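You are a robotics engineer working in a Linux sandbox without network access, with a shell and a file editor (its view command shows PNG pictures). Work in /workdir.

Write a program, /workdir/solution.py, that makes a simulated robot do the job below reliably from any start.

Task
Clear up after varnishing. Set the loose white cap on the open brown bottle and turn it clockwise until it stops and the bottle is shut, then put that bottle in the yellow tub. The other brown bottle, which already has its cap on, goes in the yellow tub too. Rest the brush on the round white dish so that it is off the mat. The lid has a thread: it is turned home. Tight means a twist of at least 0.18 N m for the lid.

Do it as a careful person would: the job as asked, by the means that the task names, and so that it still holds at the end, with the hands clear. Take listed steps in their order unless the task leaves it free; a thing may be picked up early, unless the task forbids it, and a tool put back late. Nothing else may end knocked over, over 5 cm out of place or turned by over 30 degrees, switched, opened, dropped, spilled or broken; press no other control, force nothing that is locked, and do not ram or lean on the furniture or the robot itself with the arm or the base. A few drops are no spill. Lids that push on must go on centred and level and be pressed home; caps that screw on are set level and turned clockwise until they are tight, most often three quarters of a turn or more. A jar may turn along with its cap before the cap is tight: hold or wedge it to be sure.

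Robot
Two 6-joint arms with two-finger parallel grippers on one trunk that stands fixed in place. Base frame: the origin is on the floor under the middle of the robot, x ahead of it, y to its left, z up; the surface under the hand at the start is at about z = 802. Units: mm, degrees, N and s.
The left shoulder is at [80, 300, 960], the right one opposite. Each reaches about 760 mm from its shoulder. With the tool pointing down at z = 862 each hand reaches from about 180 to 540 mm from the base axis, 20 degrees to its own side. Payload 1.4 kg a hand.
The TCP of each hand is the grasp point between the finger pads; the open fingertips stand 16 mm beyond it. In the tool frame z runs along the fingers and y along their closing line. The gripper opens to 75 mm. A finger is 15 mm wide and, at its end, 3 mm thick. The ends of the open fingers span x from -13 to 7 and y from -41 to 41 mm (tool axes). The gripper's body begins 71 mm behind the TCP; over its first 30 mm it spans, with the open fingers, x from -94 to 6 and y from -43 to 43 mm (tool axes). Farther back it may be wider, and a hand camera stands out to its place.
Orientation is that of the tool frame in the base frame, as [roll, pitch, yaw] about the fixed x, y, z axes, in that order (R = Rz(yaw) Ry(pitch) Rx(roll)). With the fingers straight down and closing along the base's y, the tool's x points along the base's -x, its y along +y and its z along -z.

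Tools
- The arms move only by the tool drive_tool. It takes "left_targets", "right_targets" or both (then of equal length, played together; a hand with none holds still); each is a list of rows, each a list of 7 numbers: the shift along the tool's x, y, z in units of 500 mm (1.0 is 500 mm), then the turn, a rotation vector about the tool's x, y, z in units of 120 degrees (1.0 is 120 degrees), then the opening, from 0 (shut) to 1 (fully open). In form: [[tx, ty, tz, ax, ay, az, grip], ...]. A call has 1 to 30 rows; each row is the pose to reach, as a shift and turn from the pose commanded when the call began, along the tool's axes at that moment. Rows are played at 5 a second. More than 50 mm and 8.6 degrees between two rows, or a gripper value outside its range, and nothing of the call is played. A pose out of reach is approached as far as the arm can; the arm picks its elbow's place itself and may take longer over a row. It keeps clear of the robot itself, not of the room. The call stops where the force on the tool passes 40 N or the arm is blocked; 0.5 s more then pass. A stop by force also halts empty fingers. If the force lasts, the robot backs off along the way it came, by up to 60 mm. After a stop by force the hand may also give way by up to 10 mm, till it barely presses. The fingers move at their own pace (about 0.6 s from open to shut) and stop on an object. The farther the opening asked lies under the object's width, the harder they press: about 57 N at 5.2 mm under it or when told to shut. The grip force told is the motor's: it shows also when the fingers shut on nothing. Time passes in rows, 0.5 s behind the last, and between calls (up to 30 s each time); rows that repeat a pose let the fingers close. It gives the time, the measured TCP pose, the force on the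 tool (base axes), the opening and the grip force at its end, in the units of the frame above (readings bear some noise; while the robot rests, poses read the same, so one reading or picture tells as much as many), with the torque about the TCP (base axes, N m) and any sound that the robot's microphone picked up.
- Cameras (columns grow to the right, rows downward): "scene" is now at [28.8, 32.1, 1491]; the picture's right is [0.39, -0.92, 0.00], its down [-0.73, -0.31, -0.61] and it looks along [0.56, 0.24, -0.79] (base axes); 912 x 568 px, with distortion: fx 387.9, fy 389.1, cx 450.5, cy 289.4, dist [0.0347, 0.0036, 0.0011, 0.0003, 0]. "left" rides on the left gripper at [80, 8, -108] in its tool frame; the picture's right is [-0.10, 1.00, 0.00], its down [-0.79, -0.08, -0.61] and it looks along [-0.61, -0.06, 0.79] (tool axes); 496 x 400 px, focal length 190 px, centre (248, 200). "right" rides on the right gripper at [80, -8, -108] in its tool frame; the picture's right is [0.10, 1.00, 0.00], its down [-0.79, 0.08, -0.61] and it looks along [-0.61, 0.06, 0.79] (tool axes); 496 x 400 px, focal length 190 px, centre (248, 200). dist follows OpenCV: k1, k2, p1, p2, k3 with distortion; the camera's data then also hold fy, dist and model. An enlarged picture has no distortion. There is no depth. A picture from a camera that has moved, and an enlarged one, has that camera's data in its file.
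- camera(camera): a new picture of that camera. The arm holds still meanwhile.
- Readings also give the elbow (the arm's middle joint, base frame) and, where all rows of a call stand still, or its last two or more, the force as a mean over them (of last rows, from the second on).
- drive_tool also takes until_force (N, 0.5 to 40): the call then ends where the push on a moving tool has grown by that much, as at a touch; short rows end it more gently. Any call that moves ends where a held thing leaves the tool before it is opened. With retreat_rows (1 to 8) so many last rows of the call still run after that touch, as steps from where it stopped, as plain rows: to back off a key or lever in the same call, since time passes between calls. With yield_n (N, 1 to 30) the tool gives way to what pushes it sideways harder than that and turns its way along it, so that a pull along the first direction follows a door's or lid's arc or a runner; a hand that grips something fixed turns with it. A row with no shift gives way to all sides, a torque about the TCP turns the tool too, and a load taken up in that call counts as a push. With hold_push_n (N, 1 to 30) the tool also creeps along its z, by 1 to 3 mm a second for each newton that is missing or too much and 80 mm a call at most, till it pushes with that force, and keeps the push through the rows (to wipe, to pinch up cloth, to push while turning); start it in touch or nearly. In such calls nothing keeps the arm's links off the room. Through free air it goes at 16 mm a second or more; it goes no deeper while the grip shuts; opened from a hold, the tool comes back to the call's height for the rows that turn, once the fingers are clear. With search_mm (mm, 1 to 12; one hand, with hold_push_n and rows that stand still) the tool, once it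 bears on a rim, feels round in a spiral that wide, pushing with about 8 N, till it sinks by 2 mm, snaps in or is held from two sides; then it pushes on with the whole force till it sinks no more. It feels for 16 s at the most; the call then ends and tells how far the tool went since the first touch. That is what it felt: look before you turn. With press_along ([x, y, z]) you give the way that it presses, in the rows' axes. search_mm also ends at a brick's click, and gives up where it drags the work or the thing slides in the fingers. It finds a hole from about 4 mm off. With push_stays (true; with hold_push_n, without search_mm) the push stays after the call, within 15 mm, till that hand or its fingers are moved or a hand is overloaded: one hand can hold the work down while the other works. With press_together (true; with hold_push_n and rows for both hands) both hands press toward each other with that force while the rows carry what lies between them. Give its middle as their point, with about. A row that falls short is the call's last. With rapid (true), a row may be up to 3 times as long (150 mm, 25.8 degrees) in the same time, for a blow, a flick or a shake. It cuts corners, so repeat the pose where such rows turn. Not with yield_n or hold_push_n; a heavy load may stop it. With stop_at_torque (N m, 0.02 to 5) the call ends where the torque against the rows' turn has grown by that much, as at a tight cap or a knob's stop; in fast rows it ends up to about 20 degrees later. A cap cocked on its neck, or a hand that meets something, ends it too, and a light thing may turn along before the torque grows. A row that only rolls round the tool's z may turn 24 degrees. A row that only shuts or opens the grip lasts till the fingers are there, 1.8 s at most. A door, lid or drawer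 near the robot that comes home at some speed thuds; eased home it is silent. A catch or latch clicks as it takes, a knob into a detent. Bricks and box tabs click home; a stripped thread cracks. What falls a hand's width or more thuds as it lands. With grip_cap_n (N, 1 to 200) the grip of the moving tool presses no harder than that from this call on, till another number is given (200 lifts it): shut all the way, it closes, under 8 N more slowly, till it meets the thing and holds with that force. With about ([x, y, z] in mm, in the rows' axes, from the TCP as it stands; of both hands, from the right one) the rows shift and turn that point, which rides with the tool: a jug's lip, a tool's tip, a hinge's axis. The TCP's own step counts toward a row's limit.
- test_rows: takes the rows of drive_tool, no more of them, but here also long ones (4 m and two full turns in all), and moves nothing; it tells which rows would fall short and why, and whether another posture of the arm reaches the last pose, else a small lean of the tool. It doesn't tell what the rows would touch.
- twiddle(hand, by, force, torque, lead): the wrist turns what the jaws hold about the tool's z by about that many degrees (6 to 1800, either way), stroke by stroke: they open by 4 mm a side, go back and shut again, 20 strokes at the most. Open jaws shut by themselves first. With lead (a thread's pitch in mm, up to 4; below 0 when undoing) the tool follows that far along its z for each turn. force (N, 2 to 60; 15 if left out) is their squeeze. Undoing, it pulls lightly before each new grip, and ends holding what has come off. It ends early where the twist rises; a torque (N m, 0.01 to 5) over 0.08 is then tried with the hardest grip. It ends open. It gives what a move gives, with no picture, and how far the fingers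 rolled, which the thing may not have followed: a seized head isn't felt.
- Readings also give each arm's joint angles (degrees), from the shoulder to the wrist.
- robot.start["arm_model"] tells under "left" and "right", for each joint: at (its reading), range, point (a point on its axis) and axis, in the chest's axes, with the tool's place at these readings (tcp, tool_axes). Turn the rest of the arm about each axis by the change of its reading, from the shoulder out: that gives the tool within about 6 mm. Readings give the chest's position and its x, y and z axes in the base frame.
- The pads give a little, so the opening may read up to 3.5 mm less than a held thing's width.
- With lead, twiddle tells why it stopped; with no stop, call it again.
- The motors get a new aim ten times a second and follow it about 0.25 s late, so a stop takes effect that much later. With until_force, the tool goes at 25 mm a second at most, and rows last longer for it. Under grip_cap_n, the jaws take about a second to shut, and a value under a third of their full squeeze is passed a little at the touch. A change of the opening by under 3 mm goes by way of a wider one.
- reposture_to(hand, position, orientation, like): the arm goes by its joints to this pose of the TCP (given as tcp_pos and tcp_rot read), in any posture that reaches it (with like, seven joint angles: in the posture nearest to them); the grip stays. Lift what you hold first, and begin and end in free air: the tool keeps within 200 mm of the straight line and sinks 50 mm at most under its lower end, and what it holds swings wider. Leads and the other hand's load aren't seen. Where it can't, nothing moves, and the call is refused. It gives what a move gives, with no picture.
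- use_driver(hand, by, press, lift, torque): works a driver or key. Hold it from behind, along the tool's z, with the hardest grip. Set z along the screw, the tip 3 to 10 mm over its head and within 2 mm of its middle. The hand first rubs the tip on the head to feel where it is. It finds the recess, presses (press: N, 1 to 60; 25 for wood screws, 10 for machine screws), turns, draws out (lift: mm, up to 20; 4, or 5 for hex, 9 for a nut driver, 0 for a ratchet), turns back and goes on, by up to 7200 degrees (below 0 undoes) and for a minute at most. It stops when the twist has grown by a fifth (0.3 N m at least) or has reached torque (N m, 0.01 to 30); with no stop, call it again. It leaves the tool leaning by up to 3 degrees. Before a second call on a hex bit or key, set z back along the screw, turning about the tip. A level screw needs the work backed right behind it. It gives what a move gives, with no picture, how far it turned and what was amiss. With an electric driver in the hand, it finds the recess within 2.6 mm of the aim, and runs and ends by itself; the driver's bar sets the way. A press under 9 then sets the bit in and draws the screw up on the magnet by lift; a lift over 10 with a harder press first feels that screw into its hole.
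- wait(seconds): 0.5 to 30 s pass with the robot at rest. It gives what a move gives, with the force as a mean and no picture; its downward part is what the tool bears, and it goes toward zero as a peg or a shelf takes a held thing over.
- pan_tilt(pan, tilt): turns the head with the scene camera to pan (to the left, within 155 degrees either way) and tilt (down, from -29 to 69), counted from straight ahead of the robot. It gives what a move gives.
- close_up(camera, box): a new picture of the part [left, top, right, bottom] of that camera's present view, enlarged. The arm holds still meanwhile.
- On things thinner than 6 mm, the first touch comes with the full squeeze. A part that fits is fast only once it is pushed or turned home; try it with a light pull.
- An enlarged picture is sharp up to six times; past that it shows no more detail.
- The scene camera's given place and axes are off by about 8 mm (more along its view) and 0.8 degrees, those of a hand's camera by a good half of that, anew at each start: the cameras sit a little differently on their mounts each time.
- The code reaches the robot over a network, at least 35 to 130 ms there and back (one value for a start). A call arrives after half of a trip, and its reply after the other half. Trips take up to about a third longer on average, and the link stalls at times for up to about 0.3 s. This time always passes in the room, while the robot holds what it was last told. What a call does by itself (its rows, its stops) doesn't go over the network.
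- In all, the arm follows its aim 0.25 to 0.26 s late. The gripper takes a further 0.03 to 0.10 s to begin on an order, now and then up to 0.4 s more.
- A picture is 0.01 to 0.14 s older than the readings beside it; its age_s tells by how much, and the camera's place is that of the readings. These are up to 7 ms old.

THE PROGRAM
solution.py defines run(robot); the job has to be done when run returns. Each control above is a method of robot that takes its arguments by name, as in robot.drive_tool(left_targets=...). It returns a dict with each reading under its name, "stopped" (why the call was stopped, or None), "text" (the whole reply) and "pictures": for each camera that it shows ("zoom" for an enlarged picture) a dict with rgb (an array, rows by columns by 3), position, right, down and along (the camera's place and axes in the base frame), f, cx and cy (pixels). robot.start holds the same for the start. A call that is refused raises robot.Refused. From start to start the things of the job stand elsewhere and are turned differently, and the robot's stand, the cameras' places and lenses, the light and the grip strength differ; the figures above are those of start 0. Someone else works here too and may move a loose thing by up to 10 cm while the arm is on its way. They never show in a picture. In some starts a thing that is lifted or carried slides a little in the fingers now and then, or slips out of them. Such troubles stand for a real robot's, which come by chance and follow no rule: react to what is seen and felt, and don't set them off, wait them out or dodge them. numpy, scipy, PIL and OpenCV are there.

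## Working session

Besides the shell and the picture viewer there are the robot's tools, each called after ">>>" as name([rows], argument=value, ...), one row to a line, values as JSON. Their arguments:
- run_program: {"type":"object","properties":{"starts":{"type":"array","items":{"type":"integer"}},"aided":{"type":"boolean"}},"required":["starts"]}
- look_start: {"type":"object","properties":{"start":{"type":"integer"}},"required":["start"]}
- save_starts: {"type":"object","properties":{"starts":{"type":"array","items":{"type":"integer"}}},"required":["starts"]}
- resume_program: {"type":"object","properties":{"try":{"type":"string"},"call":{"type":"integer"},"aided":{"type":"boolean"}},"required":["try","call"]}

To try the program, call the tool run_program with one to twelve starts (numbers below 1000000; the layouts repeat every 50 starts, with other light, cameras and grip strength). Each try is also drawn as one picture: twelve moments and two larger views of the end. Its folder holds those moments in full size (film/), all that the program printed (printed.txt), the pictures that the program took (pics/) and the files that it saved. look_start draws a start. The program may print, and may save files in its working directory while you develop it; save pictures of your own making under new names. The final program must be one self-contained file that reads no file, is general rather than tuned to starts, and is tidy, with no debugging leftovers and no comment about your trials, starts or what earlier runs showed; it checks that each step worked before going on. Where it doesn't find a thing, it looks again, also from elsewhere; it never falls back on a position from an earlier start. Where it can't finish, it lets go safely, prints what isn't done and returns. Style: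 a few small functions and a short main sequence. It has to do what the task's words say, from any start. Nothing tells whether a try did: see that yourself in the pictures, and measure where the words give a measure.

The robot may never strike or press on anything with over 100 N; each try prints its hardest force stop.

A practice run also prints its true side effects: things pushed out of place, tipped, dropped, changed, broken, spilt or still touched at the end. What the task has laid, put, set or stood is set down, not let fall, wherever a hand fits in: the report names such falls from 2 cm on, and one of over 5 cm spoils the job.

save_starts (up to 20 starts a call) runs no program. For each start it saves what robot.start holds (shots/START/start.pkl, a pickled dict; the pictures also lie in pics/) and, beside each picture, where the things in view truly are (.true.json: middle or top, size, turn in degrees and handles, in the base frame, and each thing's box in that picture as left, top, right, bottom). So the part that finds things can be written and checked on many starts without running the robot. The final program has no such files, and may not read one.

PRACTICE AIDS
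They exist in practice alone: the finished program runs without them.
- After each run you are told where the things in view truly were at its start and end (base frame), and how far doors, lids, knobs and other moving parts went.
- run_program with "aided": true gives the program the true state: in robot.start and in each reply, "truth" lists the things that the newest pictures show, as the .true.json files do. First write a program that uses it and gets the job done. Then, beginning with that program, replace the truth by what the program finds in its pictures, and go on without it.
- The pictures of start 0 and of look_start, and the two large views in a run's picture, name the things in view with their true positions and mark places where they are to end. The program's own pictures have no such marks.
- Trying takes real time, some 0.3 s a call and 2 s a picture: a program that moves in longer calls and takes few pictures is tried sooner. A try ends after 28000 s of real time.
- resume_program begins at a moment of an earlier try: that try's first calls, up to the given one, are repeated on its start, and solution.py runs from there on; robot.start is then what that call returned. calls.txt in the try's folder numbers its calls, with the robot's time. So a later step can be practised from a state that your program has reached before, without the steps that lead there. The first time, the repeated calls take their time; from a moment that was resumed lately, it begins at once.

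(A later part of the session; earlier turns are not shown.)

```bash
cd /workdir && ls && wc -l src/*.py && cat src/a_geometry.py src/b_vision.py
```

```text
__pycache__
an.py
build.sh
dev.py
ed.py
exp
lib0.py
mont.py
off.py
pics
runs
scan.py
shots
solution.py
src
src_017
src_020
start0
summ.py
summ2.py
t1.py
t10.py
t11.py
t12.py
t13.py
t14.py
t15.py
t16.py
t17.py
t18.py
t19.py
t2.py
t20.py
t21.py
t22.py
t23.py
t24.py
t25.py
t26.py
t27.py
t28.py
t29.py
t3.py
t30.py
t31.py
t32.py
t33.py
t34.py
t35.py
t36.py
t4.py
t5.py
t6.py
t7.py
t8.py
t9.py
v
vis0.py
  100 src/a_geometry.py
  256 src/b_vision.py
  212 src/c_robot.py
  219 src/d_sensing.py
  148 src/e_planning.py
  329 src/f_skills.py
   44 src/g_main.py
 1308 total
"""Clear up after varnishing: cap the open bottle, put both bottles in the tub, rest the brush on the dish.

Lengths are in mm and angles in degrees. A frame is a 4 x 4 matrix in the base frame. A hand's pose is
[x, y, z, heading, tilt]: its closing line is level, and its fingers lean by tilt toward the heading.
"""
import itertools

import cv2
import numpy as np
from numpy.linalg import inv, norm
from scipy.optimize import least_squares
from scipy.spatial.transform import Rotation

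TABLE = 801.0


class Trouble(Exception):
    """A step did not work."""


# ---------------------------------------------------------------- frames

def shift(x, y=0.0, z=0.0):
    frame = np.eye(4)
    frame[:3, 3] = x, y, z
    return frame


def turn(axis, angle):
    c, s = np.cos(np.radians(angle)), np.sin(np.radians(angle))
    i, j = {'x': (1, 2), 'y': (2, 0), 'z': (0, 1)}[axis]
    frame = np.eye(4)
    frame[i, i], frame[i, j], frame[j, i], frame[j, j] = c, -s, s, c
    return frame


def nudge(change):
    """The frame of a shift (first three numbers) and a rotation vector (last three)."""
    frame = shift(*change[:3])
    frame[:3, :3] = cv2.Rodrigues(np.radians(change[3:]))[0]
    return frame


def as_change(frame):
    return np.r_[frame[:3, 3], Rotation.from_matrix(frame[:3, :3]).as_rotvec(degrees=True)]


def apply(frame, points):
    return np.asarray(points) @ frame[:3, :3].T + frame[:3, 3]


def bearing(vector):
    return np.degrees(np.arctan2(vector[1], vector[0]))


def wrap(angle):
    return (angle + 180) % 360 - 180


def tool_frame(pose):
    return shift(*pose[:3]) @ turn('z', pose[3]) @ turn('y', 180 - pose[4])


def tool_pose(frame):
    heading = wrap(bearing(frame[:, 1]) - 90)
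    fingers = (turn('z', -heading) @ frame)[:, 2]
    return np.array([*frame[:3, 3], heading, bearing([-fingers[2], fingers[0]])])


# ---------------------------------------------------------------- the arm's geometry

SHOULDER, UPPER_ARM, FOREARM, WRIST, HAND = 20.0, 264.0, 252.2, 73.9, (44.0, 0.0, 166.4)
JOINT_LOW = np.array([-145, -85, 3, -72, -86, -116])
JOINT_HIGH = np.array([145, 115, 159, 100, 86, 116])
JOINT_AXES = 'zyyyxz'
LINKS = [shift(SHOULDER), shift(0, 0, UPPER_ARM), shift(0, 0, FOREARM), shift(0, 0, WRIST), np.eye(4), shift(*HAND)]


def chain(base, joints):
    """The frames of the six joints and of the tool."""
    frames = [base]
    for axis, angle, link in zip(JOINT_AXES, joints, LINKS):
        frames.append(frames[-1] @ turn(axis, angle) @ link)
    return frames


def solve_joints(base, tool):
    """Joint angles for a tool frame; out of reach, the elbow comes out straight."""
    wrist = apply(tool, np.negative(HAND)) - base[:3, 3]
    swing = bearing(wrist)
    axes = turn('z', -swing) @ tool
    pitch = np.arctan2(axes[0, 2], axes[2, 2]) % (2 * np.pi)
    out = np.hypot(*wrist[:2]) - SHOULDER - WRIST * np.sin(pitch)
    up = wrist[2] - WRIST * np.cos(pitch)
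    elbow = np.arccos(np.clip((out ** 2 + up ** 2 - UPPER_ARM ** 2 - FOREARM ** 2) / (2 * UPPER_ARM * FOREARM), -1, 1))
    lift = np.arctan2(out, up) - np.arctan2(FOREARM * np.sin(elbow), UPPER_ARM + FOREARM * np.cos(elbow))
    rest = [lift, elbow, pitch - lift - elbow, -np.arcsin(axes[1, 2]), np.arctan2(axes[1, 0], axes[1, 1])]
    return np.array([swing, *np.degrees(rest)])


# ---------------------------------------------------------------- the things, as convex coloured parts

def lathe(*rings, core=(0.0, 0.0)):
    """Points of a solid given by (height, radius) rings, drawn round a rectangle of half-sizes core."""
    angles = (np.arange(48) + 0.5) * np.pi / 24
    circle = np.c_[np.cos(angles), np.sin(angles)]
    return np.vstack([np.c_[circle * radius + np.sign(circle) * core, np.full(48, height)] for height, radius in rings])


def slab(*stations):
    """Points of a flat, slightly sloping piece given by (x, half-width) stations."""
    return np.array([(x, side * half, z + x / 22) for x, half in stations for side in (-1, 1) for z in (6.0, 10.0)])


def bottle_body(shoulder):
    return lathe((0, 19), (2, 20.1), (shoulder, 20.1), (shoulder + 3, 19.6), (shoulder + 6, 18.2), (shoulder + 16, 11.5))


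def cap_body(foot):
    return lathe((foot, 13), (foot + 10, 13), (foot + 11, 12))


COLLAR = lathe((63.5, 13), (65, 13))
SHAPES = {
    'open bottle': [('brown', bottle_body(47)), ('white', COLLAR), ('brown', lathe((65, 10.1), (76, 10.1)))],
    'capped bottle': [('brown', bottle_body(47)), ('white', np.vstack([COLLAR, cap_body(69)]))],
    'other bottle': [('brown', bottle_body(40)), ('white', cap_body(61))],
    'cap': [('white', cap_body(0))],
    'tub': [('yellow', lathe((0, 6), (4.5, 13.3), (53.3, 13.3), (55, 11.6), core=(51.7, 36.7)))],
    'dish': [('white', lathe((0, 36.2), (28, 42), (29, 41)))],
    'brush': [('wood', slab((-85, 2), (-81, 8), (-72, 10.8), (-62, 11.7), (-50, 11), (-21, 7.2))),
              ('wood', slab((-21, 7.2), (-2, 14), (11.5, 18)))],
}
BULKS = {'open bottle': (0, 0, 20, 76), 'capped bottle': (0, 0, 20, 80), 'other bottle': (0, 0, 20, 72),
         'cap': (0, 0, 13, 11), 'tub': (52, 37, 13, 55), 'dish': (0, 0, 42, 29), 'brush': (75, 9, 10, 13)}
HEADINGS = {'tub': range(0, 180, 15), 'brush': range(0, 360, 12)}
CONTRAST = {'brown': (1, 0, -1), 'wood': (1, 0, -0.6), 'yellow': (0, 1, -1), 'white': (0, 0, 0.5)}


def distance(points, name, frame):
    """About how far the points lie outside the thing."""
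    long, wide, radius, height = BULKS[name]
    local = apply(inv(frame), points)
    aside = norm(np.maximum(np.abs(local[..., :2]) - (long, wide), 0), axis=-1) - radius
    if name == 'tub':
        aside = np.abs(aside + 2) - 2
    return np.maximum(aside, np.abs(local[..., 2] - height / 2) - height / 2)


def has_colour(colour, rgb):
    """Which of the values, given in units of the mat's grey, are of that colour."""
    r, g, b = np.moveaxis(rgb, -1, 0)
    if colour == 'white':
        return (b > 1.6) & (r < 1.35 * b)
    if colour == 'wood':
        return (r > 1.13 * b) & (r - b > 0.2) & (g < 1.8 * b)
    if colour == 'yellow':
        return (g > 1.5 * b) & (g - b > 0.25) & (g - b > 0.64 * (r - b))
    return (r > 1.35 * b) & (r - b > 0.2) & (g - b < 0.64 * (r - b))


# ---------------------------------------------------------------- pictures

def camera_frame(picture):
    frame = shift(*picture['position'])
    frame[:3, :3] = np.c_[picture['right'], picture['down'], picture['along']]
    return frame


class View:
    """An undistorted picture in units of the mat's grey, with the camera that took it."""

    def __init__(self, picture, eye):
        self.eye, self.given = eye, camera_frame(picture)
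        self.frame = eye.true_frame(self.given)
        self.f = np.array([picture['f'], picture.get('fy', picture['f'])])
        self.centre = np.array([picture['cx'], picture['cy']]) - 0.5
        image = np.asarray(picture['rgb'], np.float32)
        if 'dist' in picture:
            lens = np.array([[self.f[0], 0, self.centre[0]], [0, self.f[1], self.centre[1]], [0, 0, 1]])
            image = cv2.undistort(image, lens, np.array(picture['dist'], float))
        self.size = np.array(image.shape[1::-1])
        image = cv2.GaussianBlur(image, (0, 0), 0.6)
        self.image = image / self.mat_grey(image)
        self.masks = {colour: has_colour(colour, self.image).astype(np.float32) for colour in CONTRAST}

    def mat_grey(self, image):
        pixels = np.mgrid[0:self.size[0]:4, 0:self.size[1]:4].reshape(2, -1).T
        values = image[pixels[:, 1], pixels[:, 0]] + 0.5
        plain = values.max(1) < 1.4 * values.min(1)
        on_mat = plain & in_work_area(self.on_level(pixels, TABLE))
        values = values[on_mat] if on_mat.sum() > 100 else values
        return np.median(values[values[:, 1] < 2.2 * np.percentile(values[:, 1], 35)], axis=0)

    def project(self, points, frame=None):
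        local = apply(inv(self.frame if frame is None else frame), points)
        return local[..., :2] / np.maximum(local[..., 2:], 1.0) * self.f + self.centre

    def on_level(self, pixels, z):
        """Where the rays through these pixels meet the level z."""
        rays = np.insert((pixels - self.centre) / self.f, 2, 1, axis=-1) @ self.frame[:3, :3].T
        return self.frame[:3, 3] + rays * ((z - self.frame[2, 3]) / np.minimum(rays[..., 2:], -1e-3))

    def sample(self, pixels):
        return cv2.remap(self.image, pixels.astype(np.float32), None, cv2.INTER_LINEAR, borderMode=cv2.BORDER_REPLICATE)

    def holds(self, pixels, margin=0):
        return np.all((pixels >= margin) & (pixels < self.size - margin), axis=-1)

    def scale(self, point):
        """Pixels per mm at that point."""
        return self.f[0] / max(apply(inv(self.frame), point)[2], 30.0)


def in_work_area(points):
    return (points[..., 0] > 190) & (points[..., 0] < 900) & (np.abs(points[..., 1]) < 570)


def skin(name, frame):
    return apply(frame, np.vstack([part for _, part in SHAPES[name]]))


def middle(name, frame):
    points = skin(name, np.eye(4))
    return apply(frame, (points.min(0) + points.max(0)) / 2)


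def outlines(view, name, frame):
    """For each part its colour, and the corners of its outline in the thing's frame and in the picture."""
    found = []
    for colour, points in SHAPES[name]:
        pixels = view.project(apply(frame, points))
        hull = cv2.convexHull(pixels.astype(np.float32), returnPoints=False).ravel()
        found.append((colour, points[hull], pixels[hull]))
    return found


def match(view, name, frame, reach=0):
    """How well the thing fits the picture (1 at best), and its frame after the best slide of up to reach pixels."""
    parts = outlines(view, name, frame)
    centre = middle(name, frame)
    band = max(2, int(5 * view.scale(centre)))
    corners = np.vstack([pixels for _, _, pixels in parts])
    low = np.floor(corners.min(0)).astype(int) - band
    size = np.ceil(corners.max(0)).astype(int) + band - low
    if np.any(size > 2 * view.size):
        return -1.0, frame
    colours = sorted({colour for colour, _, _ in parts})
    drawn = np.zeros(size[::-1], np.uint8)
    for colour, _, pixels in parts:
        cv2.fillConvexPoly(drawn, np.round((pixels - low) * 16).astype(np.int32), colours.index(colour) + 1, shift=4)
    around = (cv2.dilate(drawn, np.ones((2 * band - 1,) * 2, np.uint8)) > 0) & (drawn == 0)
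    window = shift(*(reach - low))[:2, [0, 1, 3]]
    scores = 0
    for index, colour in enumerate(colours, 1):
        mask = cv2.warpAffine(view.masks[colour], window, tuple(size + 2 * reach), flags=cv2.INTER_NEAREST)
        wanted = np.where(drawn == index, 1.0, np.where(around | (drawn > 0), -0.6, 0.0)).astype(np.float32)
        scores = scores + cv2.matchTemplate(mask, wanted, cv2.TM_CCORR)
    _, best, _, place = cv2.minMaxLoc(scores)
    if reach:
        frame = shift(*view.on_level(view.project(centre) + place - reach, centre[2]) - centre) @ frame
    return best / np.count_nonzero(drawn), frame


def find_edges(view, name, frame, reach):
    """Points of the outline with their normals and the edges within reach mm; and what share has an edge."""
    parts = outlines(view, name, frame)
    reach = max(2.5, reach * view.scale(middle(name, frame)))
    steps = np.arange(-reach - 2, reach + 2.1, 0.5)
    found, count = [], 0
    for index, (colour, points, pixels) in enumerate(parts):
        sides = np.roll(pixels, -1, 0) - pixels
        ends = np.cumsum(norm(sides, axis=1))
        along = (np.arange(48) + 0.5) / 48 * ends[-1]
        k = np.searchsorted(ends, along)
        part = 1 - ((ends[k] - along) / norm(sides[k], axis=1))[:, None]
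        points = points[k] + part * (np.roll(points, -1, 0)[k] - points[k])
        pixels = view.project(apply(frame, points))
        normals = sides[k][:, ::-1] * (1, -1) / norm(sides[k], axis=1)[:, None]
        line = view.sample(pixels[:, None] + steps[:, None] * normals[:, None])
        level = line @ CONTRAST[colour]
        drop = (level[:, 2:-6] + level[:, 3:-5] - level[:, 5:-3] - level[:, 6:-2]) / 2
        inside = has_colour(colour, 1.5 * line[:, :-8]) | has_colour(colour, 1.5 * line[:, 1:-7])
        peak = (drop * inside * (1 - 0.4 * (steps[4:-4] / reach) ** 2)).argmax(1).clip(1, drop.shape[1] - 2)
        before, top, after = (drop[np.arange(48), peak + d] for d in (-1, 0, 1))
        offset = steps[4 + peak] + 0.25 * (before - after) / np.minimum(before - 2 * top + after, -1e-6)
        shown = view.holds(pixels, 3)
        for _, _, cover in parts[index + 1:]:
            shown &= [cv2.pointPolygonTest(cover.astype(np.float32), tuple(pixel), True) < -1 for pixel in pixels]
        good = shown & (top > 0.08) & (top >= np.maximum(before, after)) & inside[np.arange(48), peak]
        found.append(np.c_[points, normals, pixels + offset[:, None] * normals][good])
        count += shown.sum()
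    return np.vstack(found), sum(map(len, found)) / max(count, 1)


def edge_gaps(view, edges, frame, camera=None):
    """How far, in pixels, the thing's outline lies outside the edges that were found."""
    return np.sum((view.project(apply(frame, edges[:, :3]), camera) - edges[:, 5:]) * edges[:, 3:5], axis=1)


def refine(view, name, frame, freedom, reaches=(6, 2.5, 1.2, 0.7)):
    """Fit the thing to the picture's edges; freedom says how far it may shift and turn about the base axes."""
    def moved(change):
        return shift(*centre) @ nudge(change[:6] * freedom) @ shift(*-centre) @ frame

    def misfit(change):
        return np.r_[soften((edge_gaps(view, edges, moved(change)) + change[6] / 2) / noise), change]

    centre, change = middle(name, frame), np.zeros(7)
    for reach in reaches:
        edges, _ = find_edges(view, name, moved(change), reach)
        if len(edges) >= 8:
            noise = max(0.4, 0.15 * reach * view.scale(centre))
            change = least_squares(misfit, change, max_nfev=12).x
    return moved(change)


def soften(errors):
    """Errors whose squares grow only slowly, so that stray edges count for little."""
    return np.sign(errors) * np.sqrt(np.log1p(errors ** 2))


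def leeway(name, height, lean=0):
    return np.array([20, 20, height, lean, lean, 20 if name in HEADINGS else 0])


def quality(view, name, frame):
    """How well both the colours and the edges bear the thing out (1 at best)."""
    return min(match(view, name, frame)[0], find_edges(view, name, frame, 1.5)[1])


def search(view, name):
    """The places on the mat where the picture shows something like the thing, as (score, frame), best first."""
    mask = cv2.morphologyEx(view.masks[SHAPES[name][0][0]], cv2.MORPH_CLOSE, np.ones((3, 3))).astype(np.uint8)
    _, _, stats, centres = cv2.connectedComponentsWithStats(mask)
    found = []
    for (_, _, width, height, area), pixel in zip(stats[1:], centres[1:]):
        poses = [turn('z', heading) for heading in HEADINGS.get(name, [0])]
        point = view.on_level(pixel, TABLE + middle(name, poses[0])[2])
        frames = [shift(*point - middle(name, pose)) @ pose for pose in poses]
        expected = sum(cv2.contourArea(p.astype(np.float32)) for _, _, p in outlines(view, name, frames[0]))
        if in_work_area(point) and 0.15 * expected < area < 12 * expected:
            _, frame = max((match(view, name, f, int(max(width, height) // 2)) for f in frames), key=lambda m: m[0])
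            frame = refine(view, name, frame, leeway(name, 0.3))
            found.append((quality(view, name, frame), frame))
    return sorted(found, key=lambda m: -m[0])


def spot(view, name, frame, reach, height, lean=0, least=0.5):
    """The thing's frame as the view shows it within reach mm of the given one, or None."""
    centre = middle(name, frame)
    if not view.holds(view.project(centre), 5):
        return None
    _, frame = match(view, name, frame, int(reach * view.scale(centre)) + 1)
    frame = refine(view, name, frame, leeway(name, height, lean))
    return frame if quality(view, name, frame) > least else None
```

```bash
cd /workdir && cat src/c_robot.py src/d_sensing.py
```

```text
# ---------------------------------------------------------------- what is known, and how well

class Belief:
    """A joint estimate (mean and covariance) of the robot's own errors and of the things' places."""

    def __init__(self):
        self.slots, self.mean, self.cov = {}, np.zeros(0), np.zeros((0, 0))

    def __getitem__(self, name):
        return self.mean[self.slots[name]]

    def assume(self, name, values, doubt):
        if name not in self.slots:
            self.slots[name] = len(self.mean) + np.arange(len(doubt))
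            self.mean, self.cov = np.pad(self.mean, (0, len(doubt))), np.pad(self.cov, (0, len(doubt)))
        slots = self.slots[name]
        self.mean[slots] = values
        self.cov[slots] = self.cov[:, slots] = 0
        self.cov[slots, slots] = np.square(doubt)

    def learn(self, names, misfit, limit=30):
        """Adjust the named estimates till misfit() is least, unless that would be too great a surprise."""
        def errors(change):
            self.mean = before + gain @ change
            return np.r_[misfit(), change]

        before, slots = self.mean, np.concatenate([self.slots[name] for name in names])
        gain = self.cov[:, slots] @ inv(np.linalg.cholesky(self.cov[np.ix_(slots, slots)])).T
        fit = least_squares(errors, np.zeros(len(slots)), method='lm', max_nfev=200)
        if 2 * fit.cost > limit:
            self.mean = before
            return False
        self.mean = before + gain @ fit.x
        self.cov = self.cov + gain @ (inv(fit.jac.T @ fit.jac) - np.eye(len(slots))) @ gain.T
        return True


# ---------------------------------------------------------------- the robot

class Eye:
    """A camera whose given place is corrected by what has been learnt of its errors."""

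    def __init__(self, cell, name):
        self.cell, self.name = cell, name

    def look(self):
        return View(self.cell.call('camera', camera=self.name)['pictures'][self.name], self)

    def zoom(self, view, points, room=1.5):
        """An enlarged picture of the points, which the plain view shows."""
        pixels = view.project(points)
        half = np.clip((room * np.ptp(pixels, axis=0) / view.size).max(), 1 / 6, 0.8) * view.size / 2
        centre = np.clip((pixels.min(0) + pixels.max(0)) / 2, half, view.size - half)
        box = np.round(np.r_[centre - half, centre + half]).astype(int).tolist()
        return View(self.cell.call('close_up', camera=self.name, box=box)['pictures']['zoom'], self)


class Head(Eye):
    def true_frame(self, given):
        pan, tilt = self.cell.now['head pan, tilt']
        mount = shift(*given[:3, 3]) @ turn('z', pan) @ turn('y', tilt)
        return mount @ nudge(self.cell.belief['scene']) @ inv(mount) @ given


FRICTION = np.array([0.22, 0.65, 0.35, 0.25, 0.17, 0.33])
PLAY = np.array([0.05, 0.12, 0.12, 0.15, 0.12, 0.3])
STIFFNESS = np.radians([80, 80, 80, 10, 10, 10])
SAG = np.array([0.0, 0.5, 0.8])
HAND_CAMERA = shift(80, 0, -108)


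class Arm(Eye):
    """An arm that is told true poses: it allows for its joints' offsets, sag and friction."""

    def __init__(self, cell, side):
        super().__init__(cell, side)
        self.sign = 1 if side == 'left' else -1
        self.base = shift(60, 300 * self.sign, 960)
        self.sent, self.opening, self.load = self.read_frame(), 1.0, None

    def read(self, what):
        return np.array(self.cell.now[f'{self.name}_{what}'])

    def read_frame(self):
        frame = shift(*self.read('tcp_pos'))
        frame[:3, :3] = Rotation.from_euler('xyz', self.read('tcp_rot'), degrees=True).as_matrix()
        return frame

    def joints(self):
        return solve_joints(self.base, self.read_frame())

    def aim(self):
        return solve_joints(self.base, self.sent)

    def joint_errors(self, joints):
        errors = self.cell.belief[self.name]
        return errors[:6] + np.r_[0, (SAG + errors[6:9]) * np.sin(np.radians(np.cumsum(joints[1:4]))), 0, 0]

    def frame(self):
        """Where the tool truly is."""
        joints = self.joints()
        return chain(self.base, joints + self.joint_errors(joints))[-1]

    def pose(self):
        return tool_pose(self.frame())

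    def true_frame(self, given):
        mount = HAND_CAMERA @ nudge(self.cell.belief[self.name][9:]) @ inv(HAND_CAMERA)
        return self.frame() @ mount @ inv(self.read_frame()) @ given

    def joints_for(self, frame):
        """The joint readings at which the tool truly has that frame."""
        joints = solve_joints(self.base, frame)
        return joints - self.joint_errors(joints - self.joint_errors(joints))

    def polar(self, pose):
        """A pose as [radius, swing, z, heading against the swing, tilt] about the shoulder."""
        away = pose[:2] - self.base[:2, 3]
        return np.array([norm(away), bearing(away), pose[2], wrap(pose[3] - bearing(away)), pose[4]])

    def unpolar(self, polar):
        place = apply(self.base @ turn('z', polar[1]), [polar[0], 0, 0])
        return np.array([*place[:2], polar[2], polar[1] + polar[3], polar[4]])

    def give(self, joints, push):
        """How far the aim must lie beyond these joint angles for the tool to push down with that force."""
        frames = chain(self.base, joints)
        torques = [frame[:3, 'xyz'.index(axis)] @ np.cross(frames[-1][:3, 3] - frame[:3, 3], [0, 0, -push]) / 1000
                   for axis, frame in zip(JOINT_AXES, frames)]
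        return torques / STIFFNESS

    def send(self, frames, **options):
        rows = [[*(as_change(inv(self.sent) @ f) / np.repeat([500, 120], 3)).tolist(), self.opening] for f in frames]
        stopped = self.cell.call('drive_tool', **{self.name + '_targets': rows}, **options)['stopped']
        self.sent = self.read_frame() if stopped else frames[-1]
        if stopped:
            raise Trouble(f'the {self.name} arm was stopped: {stopped}')

    def play(self, aims, step):
        """Drive through these joint aims by up to step mm a row, starting and ending softly."""
        aims = np.array([self.aim(), *np.clip(aims, JOINT_LOW, JOINT_HIGH)])
        frames = [chain(self.base, aim)[-1] for aim in aims]
        moves = [as_change(inv(a) @ b) for a, b in zip(frames, frames[1:])]
        way = np.cumsum([0] + [max(norm(move[:3]), 6 * norm(move[3:]), 1e-6) / step for move in moves])
        calls = int(way[-1] / 13) + 1
        times = np.linspace(0, 1, int(1.9 * way[-1] / calls) + 4)[1:]
        for call in range(calls):
            marks = (call + times ** 3 * (10 - 15 * times + 6 * times ** 2)) * way[-1] / calls
            self.send([chain(self.base, aim)[-1] for aim in np.transpose([np.interp(marks, way, a) for a in aims.T])])

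    def go(self, *poses, step=45, push=0):
        """Move through the poses, each joint aimed ahead by its friction; push is a downward force to keep up."""
        corners = [self.polar(np.asarray(pose, float)) for pose in (self.pose(), *poses)]
        way = [self.unpolar(p) for a, b in zip(corners, corners[1:]) for p in np.linspace(a, b, 13)[1:]]
        joints = np.array([self.joints()] + [self.joints_for(tool_frame(pose)) for pose in way])
        aims, slack = [], np.zeros(6)
        for before, after in zip(joints, joints[1:]):
            slack = np.clip(slack + (after - before) / PLAY, -1, 1)
            aims.append(after + slack * FRICTION + self.give(after, push))
        self.play(aims, step)

    def settle(self, pose, within=1.5):
        """Go slowly to the pose, then urge on the joints that stick short of it."""
        self.go(pose, step=12)
        goal = self.joints_for(tool_frame(pose))
        urge = (self.aim() - goal) / FRICTION
        for tries in range(12):
            if norm((self.pose() - pose)[:3] * (1, 1, 0.6)) < within:
                break
            left = goal - self.joints()
            way = np.sign(left) * (np.abs(left) > PLAY)
            urge = np.clip(np.where(way * urge > 0, urge + 0.3 * way, 0.6 * way), -2.5, 2.5)
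            self.send([chain(self.base, np.clip(goal + urge * FRICTION, JOINT_LOW, JOINT_HIGH))[-1]])
        print('   settled', tries, self.pose() - pose)  # DEV
        if norm((self.pose() - pose)[:3]) > 8:
            raise Trouble(f'the {self.name} arm does not get where it should')

    def dip(self, depth, push):
        """Sink from the shoulder alone, so that the other joints add no sideways error."""
        joints = self.joints()
        joints[1] += np.degrees(depth / (self.polar(self.pose())[0] - SHOULDER)) + FRICTION[1]
        self.play([joints, joints + self.give(joints, push)], 6)

    def grip(self, gap, **options):
        """Open or shut the fingers to that gap and return the gap that they keep."""
        self.opening = gap / 75
        self.send([self.sent] * 2, **options)
        return float(self.read('finger_gap'))


class Cell:
    """The robot, its latest readings and what is known of the things."""

    def __init__(self, robot):
        self.robot, self.now, self.tight = robot, robot.start, False
        self.head, self.arms = Head(self, 'scene'), [Arm(self, 'right'), Arm(self, 'left')]
        self.forget()

    def forget(self):
        self.belief, self.things, self.ground = Belief(), {}, []
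        self.belief.assume('scene', 0, [8, 6, 6, 0.6, 0.6, 0.6])
        for arm in self.arms:
            self.belief.assume(arm.name, 0, [0.5, 1.5, 1.5, 2, 2, 2.3, 0.5, 0.4, 0.3, 4, 4, 4, 0.4, 0.4, 0.4])

    def call(self, tool, **arguments):
        try:
            reply = getattr(self.robot, tool)(**arguments)
        except self.robot.Refused as refusal:
            raise Trouble(f'{tool} was refused: {refusal}') from refusal
        if 'head pan, tilt' in reply:
            self.now = reply
        return reply
# ---------------------------------------------------------------- finding the things

THINGS = ('tub', 'open bottle', 'other bottle', 'dish', 'brush', 'cap')


def standing(x, y, heading=0.0):
    return shift(x, y, TABLE) @ turn('z', heading)


def explained(cell, view, name, frame):
    """Whether the line of sight to that frame passes through another thing."""
    pixel = view.project(middle(name, frame))
    sight = np.array([view.on_level(pixel, TABLE + height) for height in range(1, 80, 4)])
    others = [other for other in cell.things if other != name and (other != 'tub' or name not in BOTTLES)]
    return any(distance(sight, other, cell.things[other]).min() < 0 for other in others)


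def hints(cell, view, name):
    """Frames at which the view may show the thing, each with its credit: first where it was, then elsewhere."""
    if name in cell.things:
        frame = spot(view, name, cell.things[name], 10, 0.3, least=0.25)
        if frame is not None:
            yield 0.2, frame
    for score, frame in search(view, name):
        if score > 0.15 and not explained(cell, view, name, frame):
            yield 0, frame


def levelled(view, name, frame, level):
    """The frame, slid along the line of sight to that level."""
    centre = middle(name, frame)
    return shift(*view.on_level(view.project(centre), centre[2] - frame[2, 3] + level) - centre) @ frame


def find(cell, view, name):
    """Check the view's hints of the thing in enlarged pictures; return the best (score, picture, frame) or None."""
    best = 0.6, None, None
    for credit, hint in itertools.islice(hints(cell, view, name), 4):
        close = view.eye.zoom(view, skin(name, hint))
        far = norm((hint - view.frame)[:3, 3]) > 250
        frame = refine(close, name, match(close, name, hint, 10)[1], leeway(name, 8 if far else 3))
        score = credit + quality(close, name, frame)
        print(f'      {view.eye.name} {name} credit {credit} score {score:.2f} z {frame[2, 3] - hint[2, 3]:.1f}', hint[:2, 3])  # DEV
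        if score > best[0]:
            best = score, close, levelled(close, name, frame, hint[2, 3]) if far else frame
        if score > 0.75:
            break
    return best if best[1] else None


def note(cell, name, frame):
    """Note the thing's new frame, take along what stands in the tub, and return how far it has moved."""
    before = cell.things.get(name, frame)
    if name == 'tub':
        frame = frame @ turn('z', 180 * (frame[:, 0] @ before[:, 0] < 0))
        for bottle in [thing for thing in BOTTLES if at_home(cell, thing)]:
            cell.things[bottle] = frame @ inv(before) @ cell.things[bottle]
    cell.things[name] = frame
    return norm(skin(name, frame) - skin(name, before), axis=1).max() if name in HEADINGS else norm((frame - before)[:, 3])


def learn_from(cell, view, name, frame):
    """Improve the estimates of the camera and of the thing from the thing's edges in the view."""
    def misfit():
        camera = view.eye.true_frame(view.given) @ nudge(cell.belief['jitter'])
        return edge_gaps(view, edges, standing(*cell.belief[name]), camera) / noise

    edges, _ = find_edges(view, name, frame, 1.5)
    blur = 0.25 + 0.25 * view.scale(middle(name, frame))
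    edges = edges[np.abs(edge_gaps(view, edges, frame)) < 2 * blur]
    noise = blur * np.sqrt(len(edges) / 8)
    if len(edges) < 15 or not cell.belief.learn([view.eye.name, name, 'jitter'], misfit):
        return False
    view.frame = view.eye.true_frame(view.given)
    cell.things.update({thing: standing(*cell.belief[thing]) for thing in cell.things})
    return True


def learn_all(cell, view):
    """Learn from each known thing in a hand's view; return how many served."""
    cell.belief.assume('jitter', 0, [0.6, 0.6, 0.6, 0.12, 0.12, 0.12])
    count = 0
    for name in list(cell.things):
        frame = spot(view, name, cell.things[name], 25 if count else 60, 8)
        count += frame is not None and learn_from(cell, view, name, frame)
    return count


def survey(cell, view):
    """Add to the known things those that the view shows."""
    cell.belief.assume('jitter', 0, [0.3, 0.3, 0.3, 0.03, 0.03, 0.03])
    for name in THINGS:
        found = None if name in cell.things else find(cell, view, name)
        if found:
            _, close, frame = found
            cell.things[name] = frame
            cell.belief.assume(name, [*frame[:2, 3], bearing(frame[:, 0])], [99, 99, 20 if name in HEADINGS else 0.01])
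            learn_from(cell, close, name, refine(close, name, frame, leeway(name, 8)))
            view.frame = close.frame


def fingertip(view, point):
    """The pixel of the black fingertip that stands against something pale near that point."""
    corner = np.round(view.project(point)).astype(int) - 45
    window = view.sample(np.mgrid[0:90, 0:110].T + corner).mean(2)
    limit = window.min() + 0.3 * (np.median(window[:40]) - window.min())
    dark = cv2.morphologyEx((window <= limit).astype(np.uint8), cv2.MORPH_OPEN, np.ones((3, 3)))
    _, labels, stats, _ = cv2.connectedComponentsWithStats(dark)
    rows, columns = np.nonzero(labels == 1 + stats[1:, cv2.CC_STAT_AREA].argmax())
    return corner + (columns[rows < rows.min() + 3].mean(), rows.min() - 0.5)


def learn_fingertips(cell, arm):
    """Learn how the hand's camera sits from where it sees the open fingertips."""
    def misfit():
        return (view.project(apply(arm.frame(), tips), arm.true_frame(view.given)) - seen).ravel() / 0.7

    view = View(cell.call('close_up', camera=arm.name, box=[168, 120, 328, 249])['pictures']['zoom'], arm)
    tips = np.array([[5.0, side * (arm.read('finger_gap') / 2 + 1.1), 16] for side in (-1, 1)])
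    seen = np.array([fingertip(view, tip) for tip in apply(arm.frame(), tips)])
    return cell.belief.learn([arm.name], misfit, 16)


# ---------------------------------------------------------------- getting to know the robot

WALL_VIEWS = [(330, 8, 1130, 0, 78), (330, 8, 1130, 10, 78), (330, 8, 1130, -10, 72)]
MAT_VIEWS = [(260, 32, 1020, 0, 20), (400, 18, 980, 60, 10), (400, 50, 980, -60, 10), (480, 30, 960, 0, 40)]


def inward(arm, polar):
    """A pose given about the shoulder, with its angles counted toward the robot's middle."""
    return arm.unpolar(np.multiply(polar, [1, -arm.sign, 1, -arm.sign, 1]))


def park(arm):
    """Draw the hand up and back to the shoulder; the left one also swings out of the head's sight."""
    parked = (180, 55 if arm.name == 'left' else 0, 1010, 0, 25)
    if norm(arm.pose()[:3] - arm.unpolar(parked)[:3]) > 20:
        rise(arm)
        _, swing, _, heading, _ = arm.polar(arm.pose())
        arm.go(arm.unpolar((180, swing, 1010, heading / 2, 25)), arm.unpolar(parked))


def clear_way(cell, arm=None):
    for other in cell.arms:
        if other is not arm:
            park(other)


def calibrate(cell, arm):
    arm.go(inward(arm, (180, 8, 1010, 0, 25)))
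    for polar in WALL_VIEWS:
        arm.go(inward(arm, polar))
        if learn_fingertips(cell, arm):
            break
        print('   no fingertips')  # DEV
    for polar in MAT_VIEWS:
        arm.go(inward(arm, polar))
        view = arm.look()
        print('learned', arm.name, learn_all(cell, view))  # DEV
        survey(cell, view)


def get_ready(cell):
    """Find the things and learn the robot's errors from them; start over if something was moved meanwhile."""
    for arm in cell.arms:
        cell.call('reposture_to', hand=arm.name, position=arm.read('tcp_pos').tolist(),
                  orientation=arm.read('tcp_rot').tolist())
        park(arm)
    cell.call('pan_tilt', pan=0, tilt=56)
    for _ in range(3):
        cell.forget()
        survey(cell, cell.head.look())
        in_sight = list(cell.things)
        for arm in cell.arms[::-1]:
            calibrate(cell, arm)
            park(arm)
            print(cell.belief[arm.name])  # DEV
        cell.ground = [frame[:2, 3] for frame in cell.things.values()]
        view = cell.head.look()
        if all(spot(view, name, cell.things[name], 1, 1, least=0.3) is not None for name in in_sight):
            break


def sweep(cell):
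    """Views of the mat: the head's, and then each hand's from several places."""
    yield cell.head.look()
    for arm in cell.arms:
        clear_way(cell, arm)
        for polar in MAT_VIEWS:
            arm.go(inward(arm, polar))
            yield arm.look()


def take_stock(cell):
    """Park the hands and find each thing anew, if need be from elsewhere; forget what is nowhere to be seen."""
    clear_way(cell)
    wanted = ['tub', 'dish', 'other bottle', 'brush', 'bottle']
    for view in sweep(cell):
        for name in wanted:
            guises = ('open bottle', 'capped bottle') if name == 'bottle' else (name,)
            found = [(found[0], guise, found[2]) for guise in guises if (found := find(cell, view, guise))]
            if found:
                _, guise, frame = max(found, key=lambda find: find[0])
                for other in set(guises) - {guise}:
                    cell.things.pop(other, None)
                print(f'   stock {guise} moved {note(cell, guise, frame):.1f}')  # DEV
                note(cell, guise, frame)
                wanted = [thing for thing in wanted if thing != name] + ['cap'] * (guise == 'open bottle')
        if 'cap' in wanted and (found := find(cell, view, 'cap')):
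            note(cell, 'cap', found[2])
            wanted.remove('cap')
        if not wanted:
            break
    print('   unseen', wanted)  # DEV
    for name in wanted:
        if name not in ('tub', 'dish'):
            cell.things.pop(name, None)
    clear_way(cell)
```

```bash
cd /workdir && cat src/e_planning.py src/g_main.py && cat build.sh exp/head.py ed.py
```

```text
# ---------------------------------------------------------------- choosing grips and places

HOMES = {'cap': 'open bottle', 'capped bottle': 'tub', 'other bottle': 'tub', 'brush': 'dish'}
BOTTLES = 'capped bottle', 'other bottle'
GRIPS = {'cap': [(0, 0.5, 26)], 'capped bottle': [(0, 67, 26)], 'other bottle': [(0, 59, 26)],
         'brush': [(20, 1, 38), (-62, 1, 22)]}
TILTS = (10, 20, 30, 37, 44, 50, 58, 65, 72)
FINGER_END = (6.5, 0, 16)
EASY_ROOM = np.array([10, 10, 60, 15, 40, 40])
STAND = 205, 1015
NECK, TUB_FLOOR, DISH_RIM = 76, 4, 29
RISE = shift(0, 0, 65)
LEAN = 20
FIRST_TURN = [turn('z', -angle) for angle in range(15, 91, 15)]


def hand_points(gap):
    """Points on the fingers, the gripper's body and, last, the camera, in the tool frame."""
    fingers = [(x, side * (gap / 2 + thick), 16 - 87 * back) for back in np.linspace(0, 1, 9) for side in (-1, 1)
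               for thick in (0, 3 + 17 * back) for x in np.linspace(7, -8 - 86 * back, 2 + int(6 * back))]
    body = itertools.product(np.linspace(-94, 7, 6), np.linspace(-55, 55, 7), [-75])
    camera = itertools.product((20, 45, 70, 95), (-20, 0, 20), (-100, -125))
    return np.array([*fingers, *body, *camera])


def hold(height, tilt, along=0, heading=0):
    """The frame of a thing in the tool's, if the leaning fingers come down to that height on it."""
    finger_end = shift(along, 0, height) @ turn('z', heading) @ shift(tilt / 8 - 5) @ turn('y', 180 - tilt)
    return shift(*FINGER_END) @ inv(finger_end)


def holding(frame, held):
    """The hand's pose at which the held thing has that frame."""
    return tool_pose(frame @ inv(held))


def turned(places):
    return [(cost, frame @ turn('z', angle)) for cost, frame in places for angle in range(0, 360, 15)]


def strain(arm, tool):
    """How awkward the tool frame is for the arm: near its limits, twisted, or swung out toward the fixtures."""
    joints = arm.joints_for(tool)
    room = np.minimum(joints - JOINT_LOW, JOINT_HIGH - joints)
    wrist = chain(arm.base, joints)[3][:3, 3]
    if room.min() < 4 or (wrist[0] < STAND[0] and wrist[2] < STAND[1]):
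        return np.inf
    outward = max(arm.sign * joints[0] + 10, 0)
    return np.sum((np.maximum(EASY_ROOM - room, 0) / 25) ** 2) + norm(joints[4:] / 90) ** 2 + (outward / 20) ** 2


def clearance(cell, points, but):
    return min([distance(points, name, frame).min() for name, frame in cell.things.items() if name not in but] + [99])


def crowding(cell, tool, gap, but):
    """How near the hand comes to the things, and its camera to the mat (0 if it is well clear)."""
    points = apply(tool, hand_points(gap))
    room = min(clearance(cell, points, but), points[-24:, 2].min() - TABLE)
    return np.inf if room < 4 else (max(22 - room, 0) / 8) ** 2


def best_place(cell, arm, held, places, gap, but, moves=(RISE,)):
    """Of the (cost, frame) places for a held thing, the one where the hand is best off, also after the moves."""
    def tools(frame):
        return [frame @ move @ inv(held) for move in (np.eye(4), *moves)]

    ahead = [(cost, frame) for cost, frame in places if abs(arm.polar(holding(frame, held))[3]) < 115]
    rated = [(cost + max(strain(arm, tool) for tool in tools(frame)), frame) for cost, frame in ahead]
    best = np.inf, None
    for cost, frame in sorted(rated, key=lambda place: place[0]):
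        if cost >= best[0]:
            break
        cost += max(crowding(cell, tool, gap, but) for tool in tools(frame))
        best = min(best, (cost, frame), key=lambda place: place[0])
    return best


def nearest_arm(cell, frame):
    return min(cell.arms, key=lambda arm: norm(frame[:2, 3] - arm.base[:2, 3]))


def at_home(cell, name):
    """Whether the bottle is known to be in the tub, or the brush to lie across the dish."""
    if name not in cell.things or HOMES[name] not in cell.things:
        return False
    x, y, z = apply(inv(cell.things[HOMES[name]]), middle(name, cell.things[name]))
    return abs(x) < 55 and abs(y) < 40 if HOMES[name] == 'tub' else z > DISH_RIM - 4 and np.hypot(x, y) < 75


def tub_places(cell, name):
    """Places on the tub's floor; those to one side, as the arm comes, leave room for the next bottle."""
    tub, places = cell.things['tub'], []
    approach = turn('z', -bearing(tub[:2, 3] - nearest_arm(cell, tub).base[:2, 3]))
    for cost, long, wide in ((0, 32, 15), (1.5, 38, 23)):
        for x, y in itertools.product((-long, -long / 2, 0, long / 2, long), (-wide, wide)):
            frame = tub @ shift(x, y, TUB_FLOOR)
            room = clearance(cell, apply(frame, [0, 0, 30]), (name, 'tub')) - 20
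            aside = abs(apply(approach, (frame - tub)[:3, 3])[1])
            if room > 3:
                places.append((cost + (max(15 - room, 0) / 8) ** 2 + (45 - aside) / 20, frame))
    return places


def home_places(cell, name):
    if name == 'cap':
        return turned([(0, cell.things['open bottle'] @ shift(0, 0, NECK))])
    if name == 'brush':
        return [(0, frame @ shift(-15)) for _, frame in turned([(0, cell.things['dish'] @ shift(0, 0, DISH_RIM))])]
    return turned(tub_places(cell, name))


def free_places(cell, name):
    """Free places on the mat between where things have stood, best where the next arm can take the thing on."""
    arm = nearest_arm(cell, cell.things[HOMES[name]])
    spots = {tuple(np.round((a + (b - a) * part) / 30) * 30)
             for a, b in itertools.combinations(cell.ground, 2) for part in np.linspace(0, 1, 7)}
    spots = sorted(spots, key=lambda spot: abs(norm(spot - arm.base[:2, 3]) - 490))
    places = []
    for spot in spots:
        room = clearance(cell, np.array([*spot, TABLE + 5]), [name]) - sum(BULKS[name][:3:2])
        if room > 20 and len(places) < 16:
            places.append((abs(norm(spot - arm.base[:2, 3]) - 490) / 50 + max(70 - room, 0) / 20, standing(*spot)))
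    return turned(places)


def best_goal(cell, arm, name, held, width, home):
    """The best (cost, frame) to take the held thing to: where it belongs, or else a free place on the mat."""
    if not home:
        return best_place(cell, arm, held, free_places(cell, name), width + 20, [name])
    moves = [RISE, turn('y', -LEAN), *FIRST_TURN[1::2]] if name == 'cap' else [RISE]
    return best_place(cell, arm, held, home_places(cell, name), width + 14, [name, HOMES[name]], moves)


def plan_grip(cell, name, arms, starts):
    """The best (arm, held, width, start frame) to take the thing home by, or else to move it on."""
    for home in (True, False):
        plans = []
        for arm, (along, height, width), tilt in itertools.product(arms, GRIPS[name], TILTS):
            for heading in (0, 180) if name in HEADINGS else (0,):
                held = hold(height, tilt, along, heading)
                cost, start = best_place(cell, arm, held, starts, width + 24, [name])
                if cost < np.inf:
                    plans.append((cost + best_goal(cell, arm, name, held, width, home)[0], arm, held, width, start))
        best = min(plans, key=lambda plan: plan[0], default=[np.inf])
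        if best[0] < (12 if home else np.inf):
            return best[1:]
    raise Trouble(f'no hand can get at the {name}')
# ---------------------------------------------------------------- the job

def left_to_do(cell):
    things = [name for name in ('capped bottle', 'other bottle', 'brush') if not at_home(cell, name)]
    return ['cap'] * (not cell.tight) + things


def let_go(cell):
    """Set down what the hands still hold, and open them."""
    for arm in cell.arms:
        if arm.read('finger_gap') < 8:
            arm.load = None
    for arm in sorted(cell.arms, key=lambda arm: -arm.pose()[4]):
        if arm.load and not all(arm.load for arm in cell.arms):
            set_aside(cell, arm)
        arm.load = None
        arm.grip(min(arm.read('finger_gap') + 30, 75))
        if arm.pose()[4] > 75:
            arm.go(tool_pose(arm.frame() @ shift(0, 0, -55)), step=25)
        park(arm)


def run(robot):
    robot = dev.Log(robot)  # DEV
    cell = Cell(robot)
    robot.cell = cell  # DEV
    get_ready(cell)
    for attempt in range(8):
        try:
            take_stock(cell)
            save_state(cell, f'stock{attempt}')  # DEV
            if not left_to_do(cell):
                break
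            name = left_to_do(cell)[0]
            if name == 'cap':
                shut_bottle(cell)
            put_away(cell, 'capped bottle' if name == 'cap' else name)
        except Trouble as trouble:
            print('Trouble:', trouble)
            print('   at call', robot.n, cell.now['text'])  # DEV
            cell.head.look()  # DEV
            let_go(cell)
    for name in left_to_do(cell):
        print(f'Not done: the {name} belongs at the {HOMES[name]}.')
#!/bin/bash
# build.sh [dev tail file]
cd /workdir
python3 - "$@" <<'P'
import glob,sys
parts=[open(f).read().rstrip('\n') for f in sorted(glob.glob('src/*.py'))]
parts+=[open(f).read().rstrip('\n') for f in sys.argv[1:]]
open('solution.py','w').write('\n\n\n'.join(parts)+'\n')
P
python3 -c "import ast;ast.parse(open('/workdir/solution.py').read())" && wc -l solution.py
import sys, pickle, time
sys.path.insert(0, '/workdir')
import dev
np.set_printoptions(precision=2, suppress=True, linewidth=220)


def save_state(cell, name):
    pickle.dump((cell.belief.__dict__, cell.things, (cell.ground, cell.tight), [(a.sent, a.opening, a.load) for a in cell.arms]), open(name + '.pkl', 'wb'))
    print('STATE', name, 'after call', cell.robot.n)


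def load_state(cell, path):
    b, cell.things, (cell.ground, cell.tight), arms = pickle.load(open(path, 'rb'))
    cell.belief.__dict__.update(b)
    for a, x in zip(cell.arms, arms):
        a.sent, a.opening, a.load = x


def show(arm, tag=''):
    q = arm.joints()
    print(f"{tag:10s} t{arm.cell.now['clock']:.1f} pose", arm.pose(), 'lag', solve_joints(arm.base, arm.sent) - q, 'F', arm.read('wrist_force'), 'M', arm.read('wrist_torque'),
          'gap', arm.read('finger_gap'), arm.cell.now['stopped'] or '', [l for l in arm.cell.now['text'].split('\n') if not l.startswith(('left', 'right', 'chest', 'head', 'clock'))] or '')


def truth(cell, camera='scene', box=None):
    r = cell.call('close_up', camera=camera, box=box) if box else cell.call('camera', camera=camera)
    for t in r.get('truth', []):
        if t['name'] in ('lid', 'varnish bottle'):
            print('    ', t['name'], t['size'], t['centre'], 'yaw', t['yaw'], 'tilt', t['tilt'], t['foot_top_z'], {k: v for k, v in t.items() if k not in ('name', 'size', 'centre', 'yaw', 'tilt', 'foot_top_z', 'box')} or '')
    return r


_print, _dbg = print, open('dbg.txt', 'w')


def print(*a, **k):
    _print(*a, **k, file=_dbg, flush=True)
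    if a and str(a[0]).startswith(('Trouble', 'Not done')):
        _print(*[str(x)[:150] for x in a])
def sub(f,a,b,n=1):
    f='/workdir/src/'+f; s=open(f).read(); assert s.count(a)>=1,(f,a); open(f,'w').write(s.replace(a,b) if n==0 else s.replace(a,b,n))
def between(f,a,b,new):
    f='/workdir/src/'+f; s=open(f).read(); i=s.index(a); j=s.index(b,i+1) if b else len(s); open(f,'w').write(s[:i]+new+s[j:])
```

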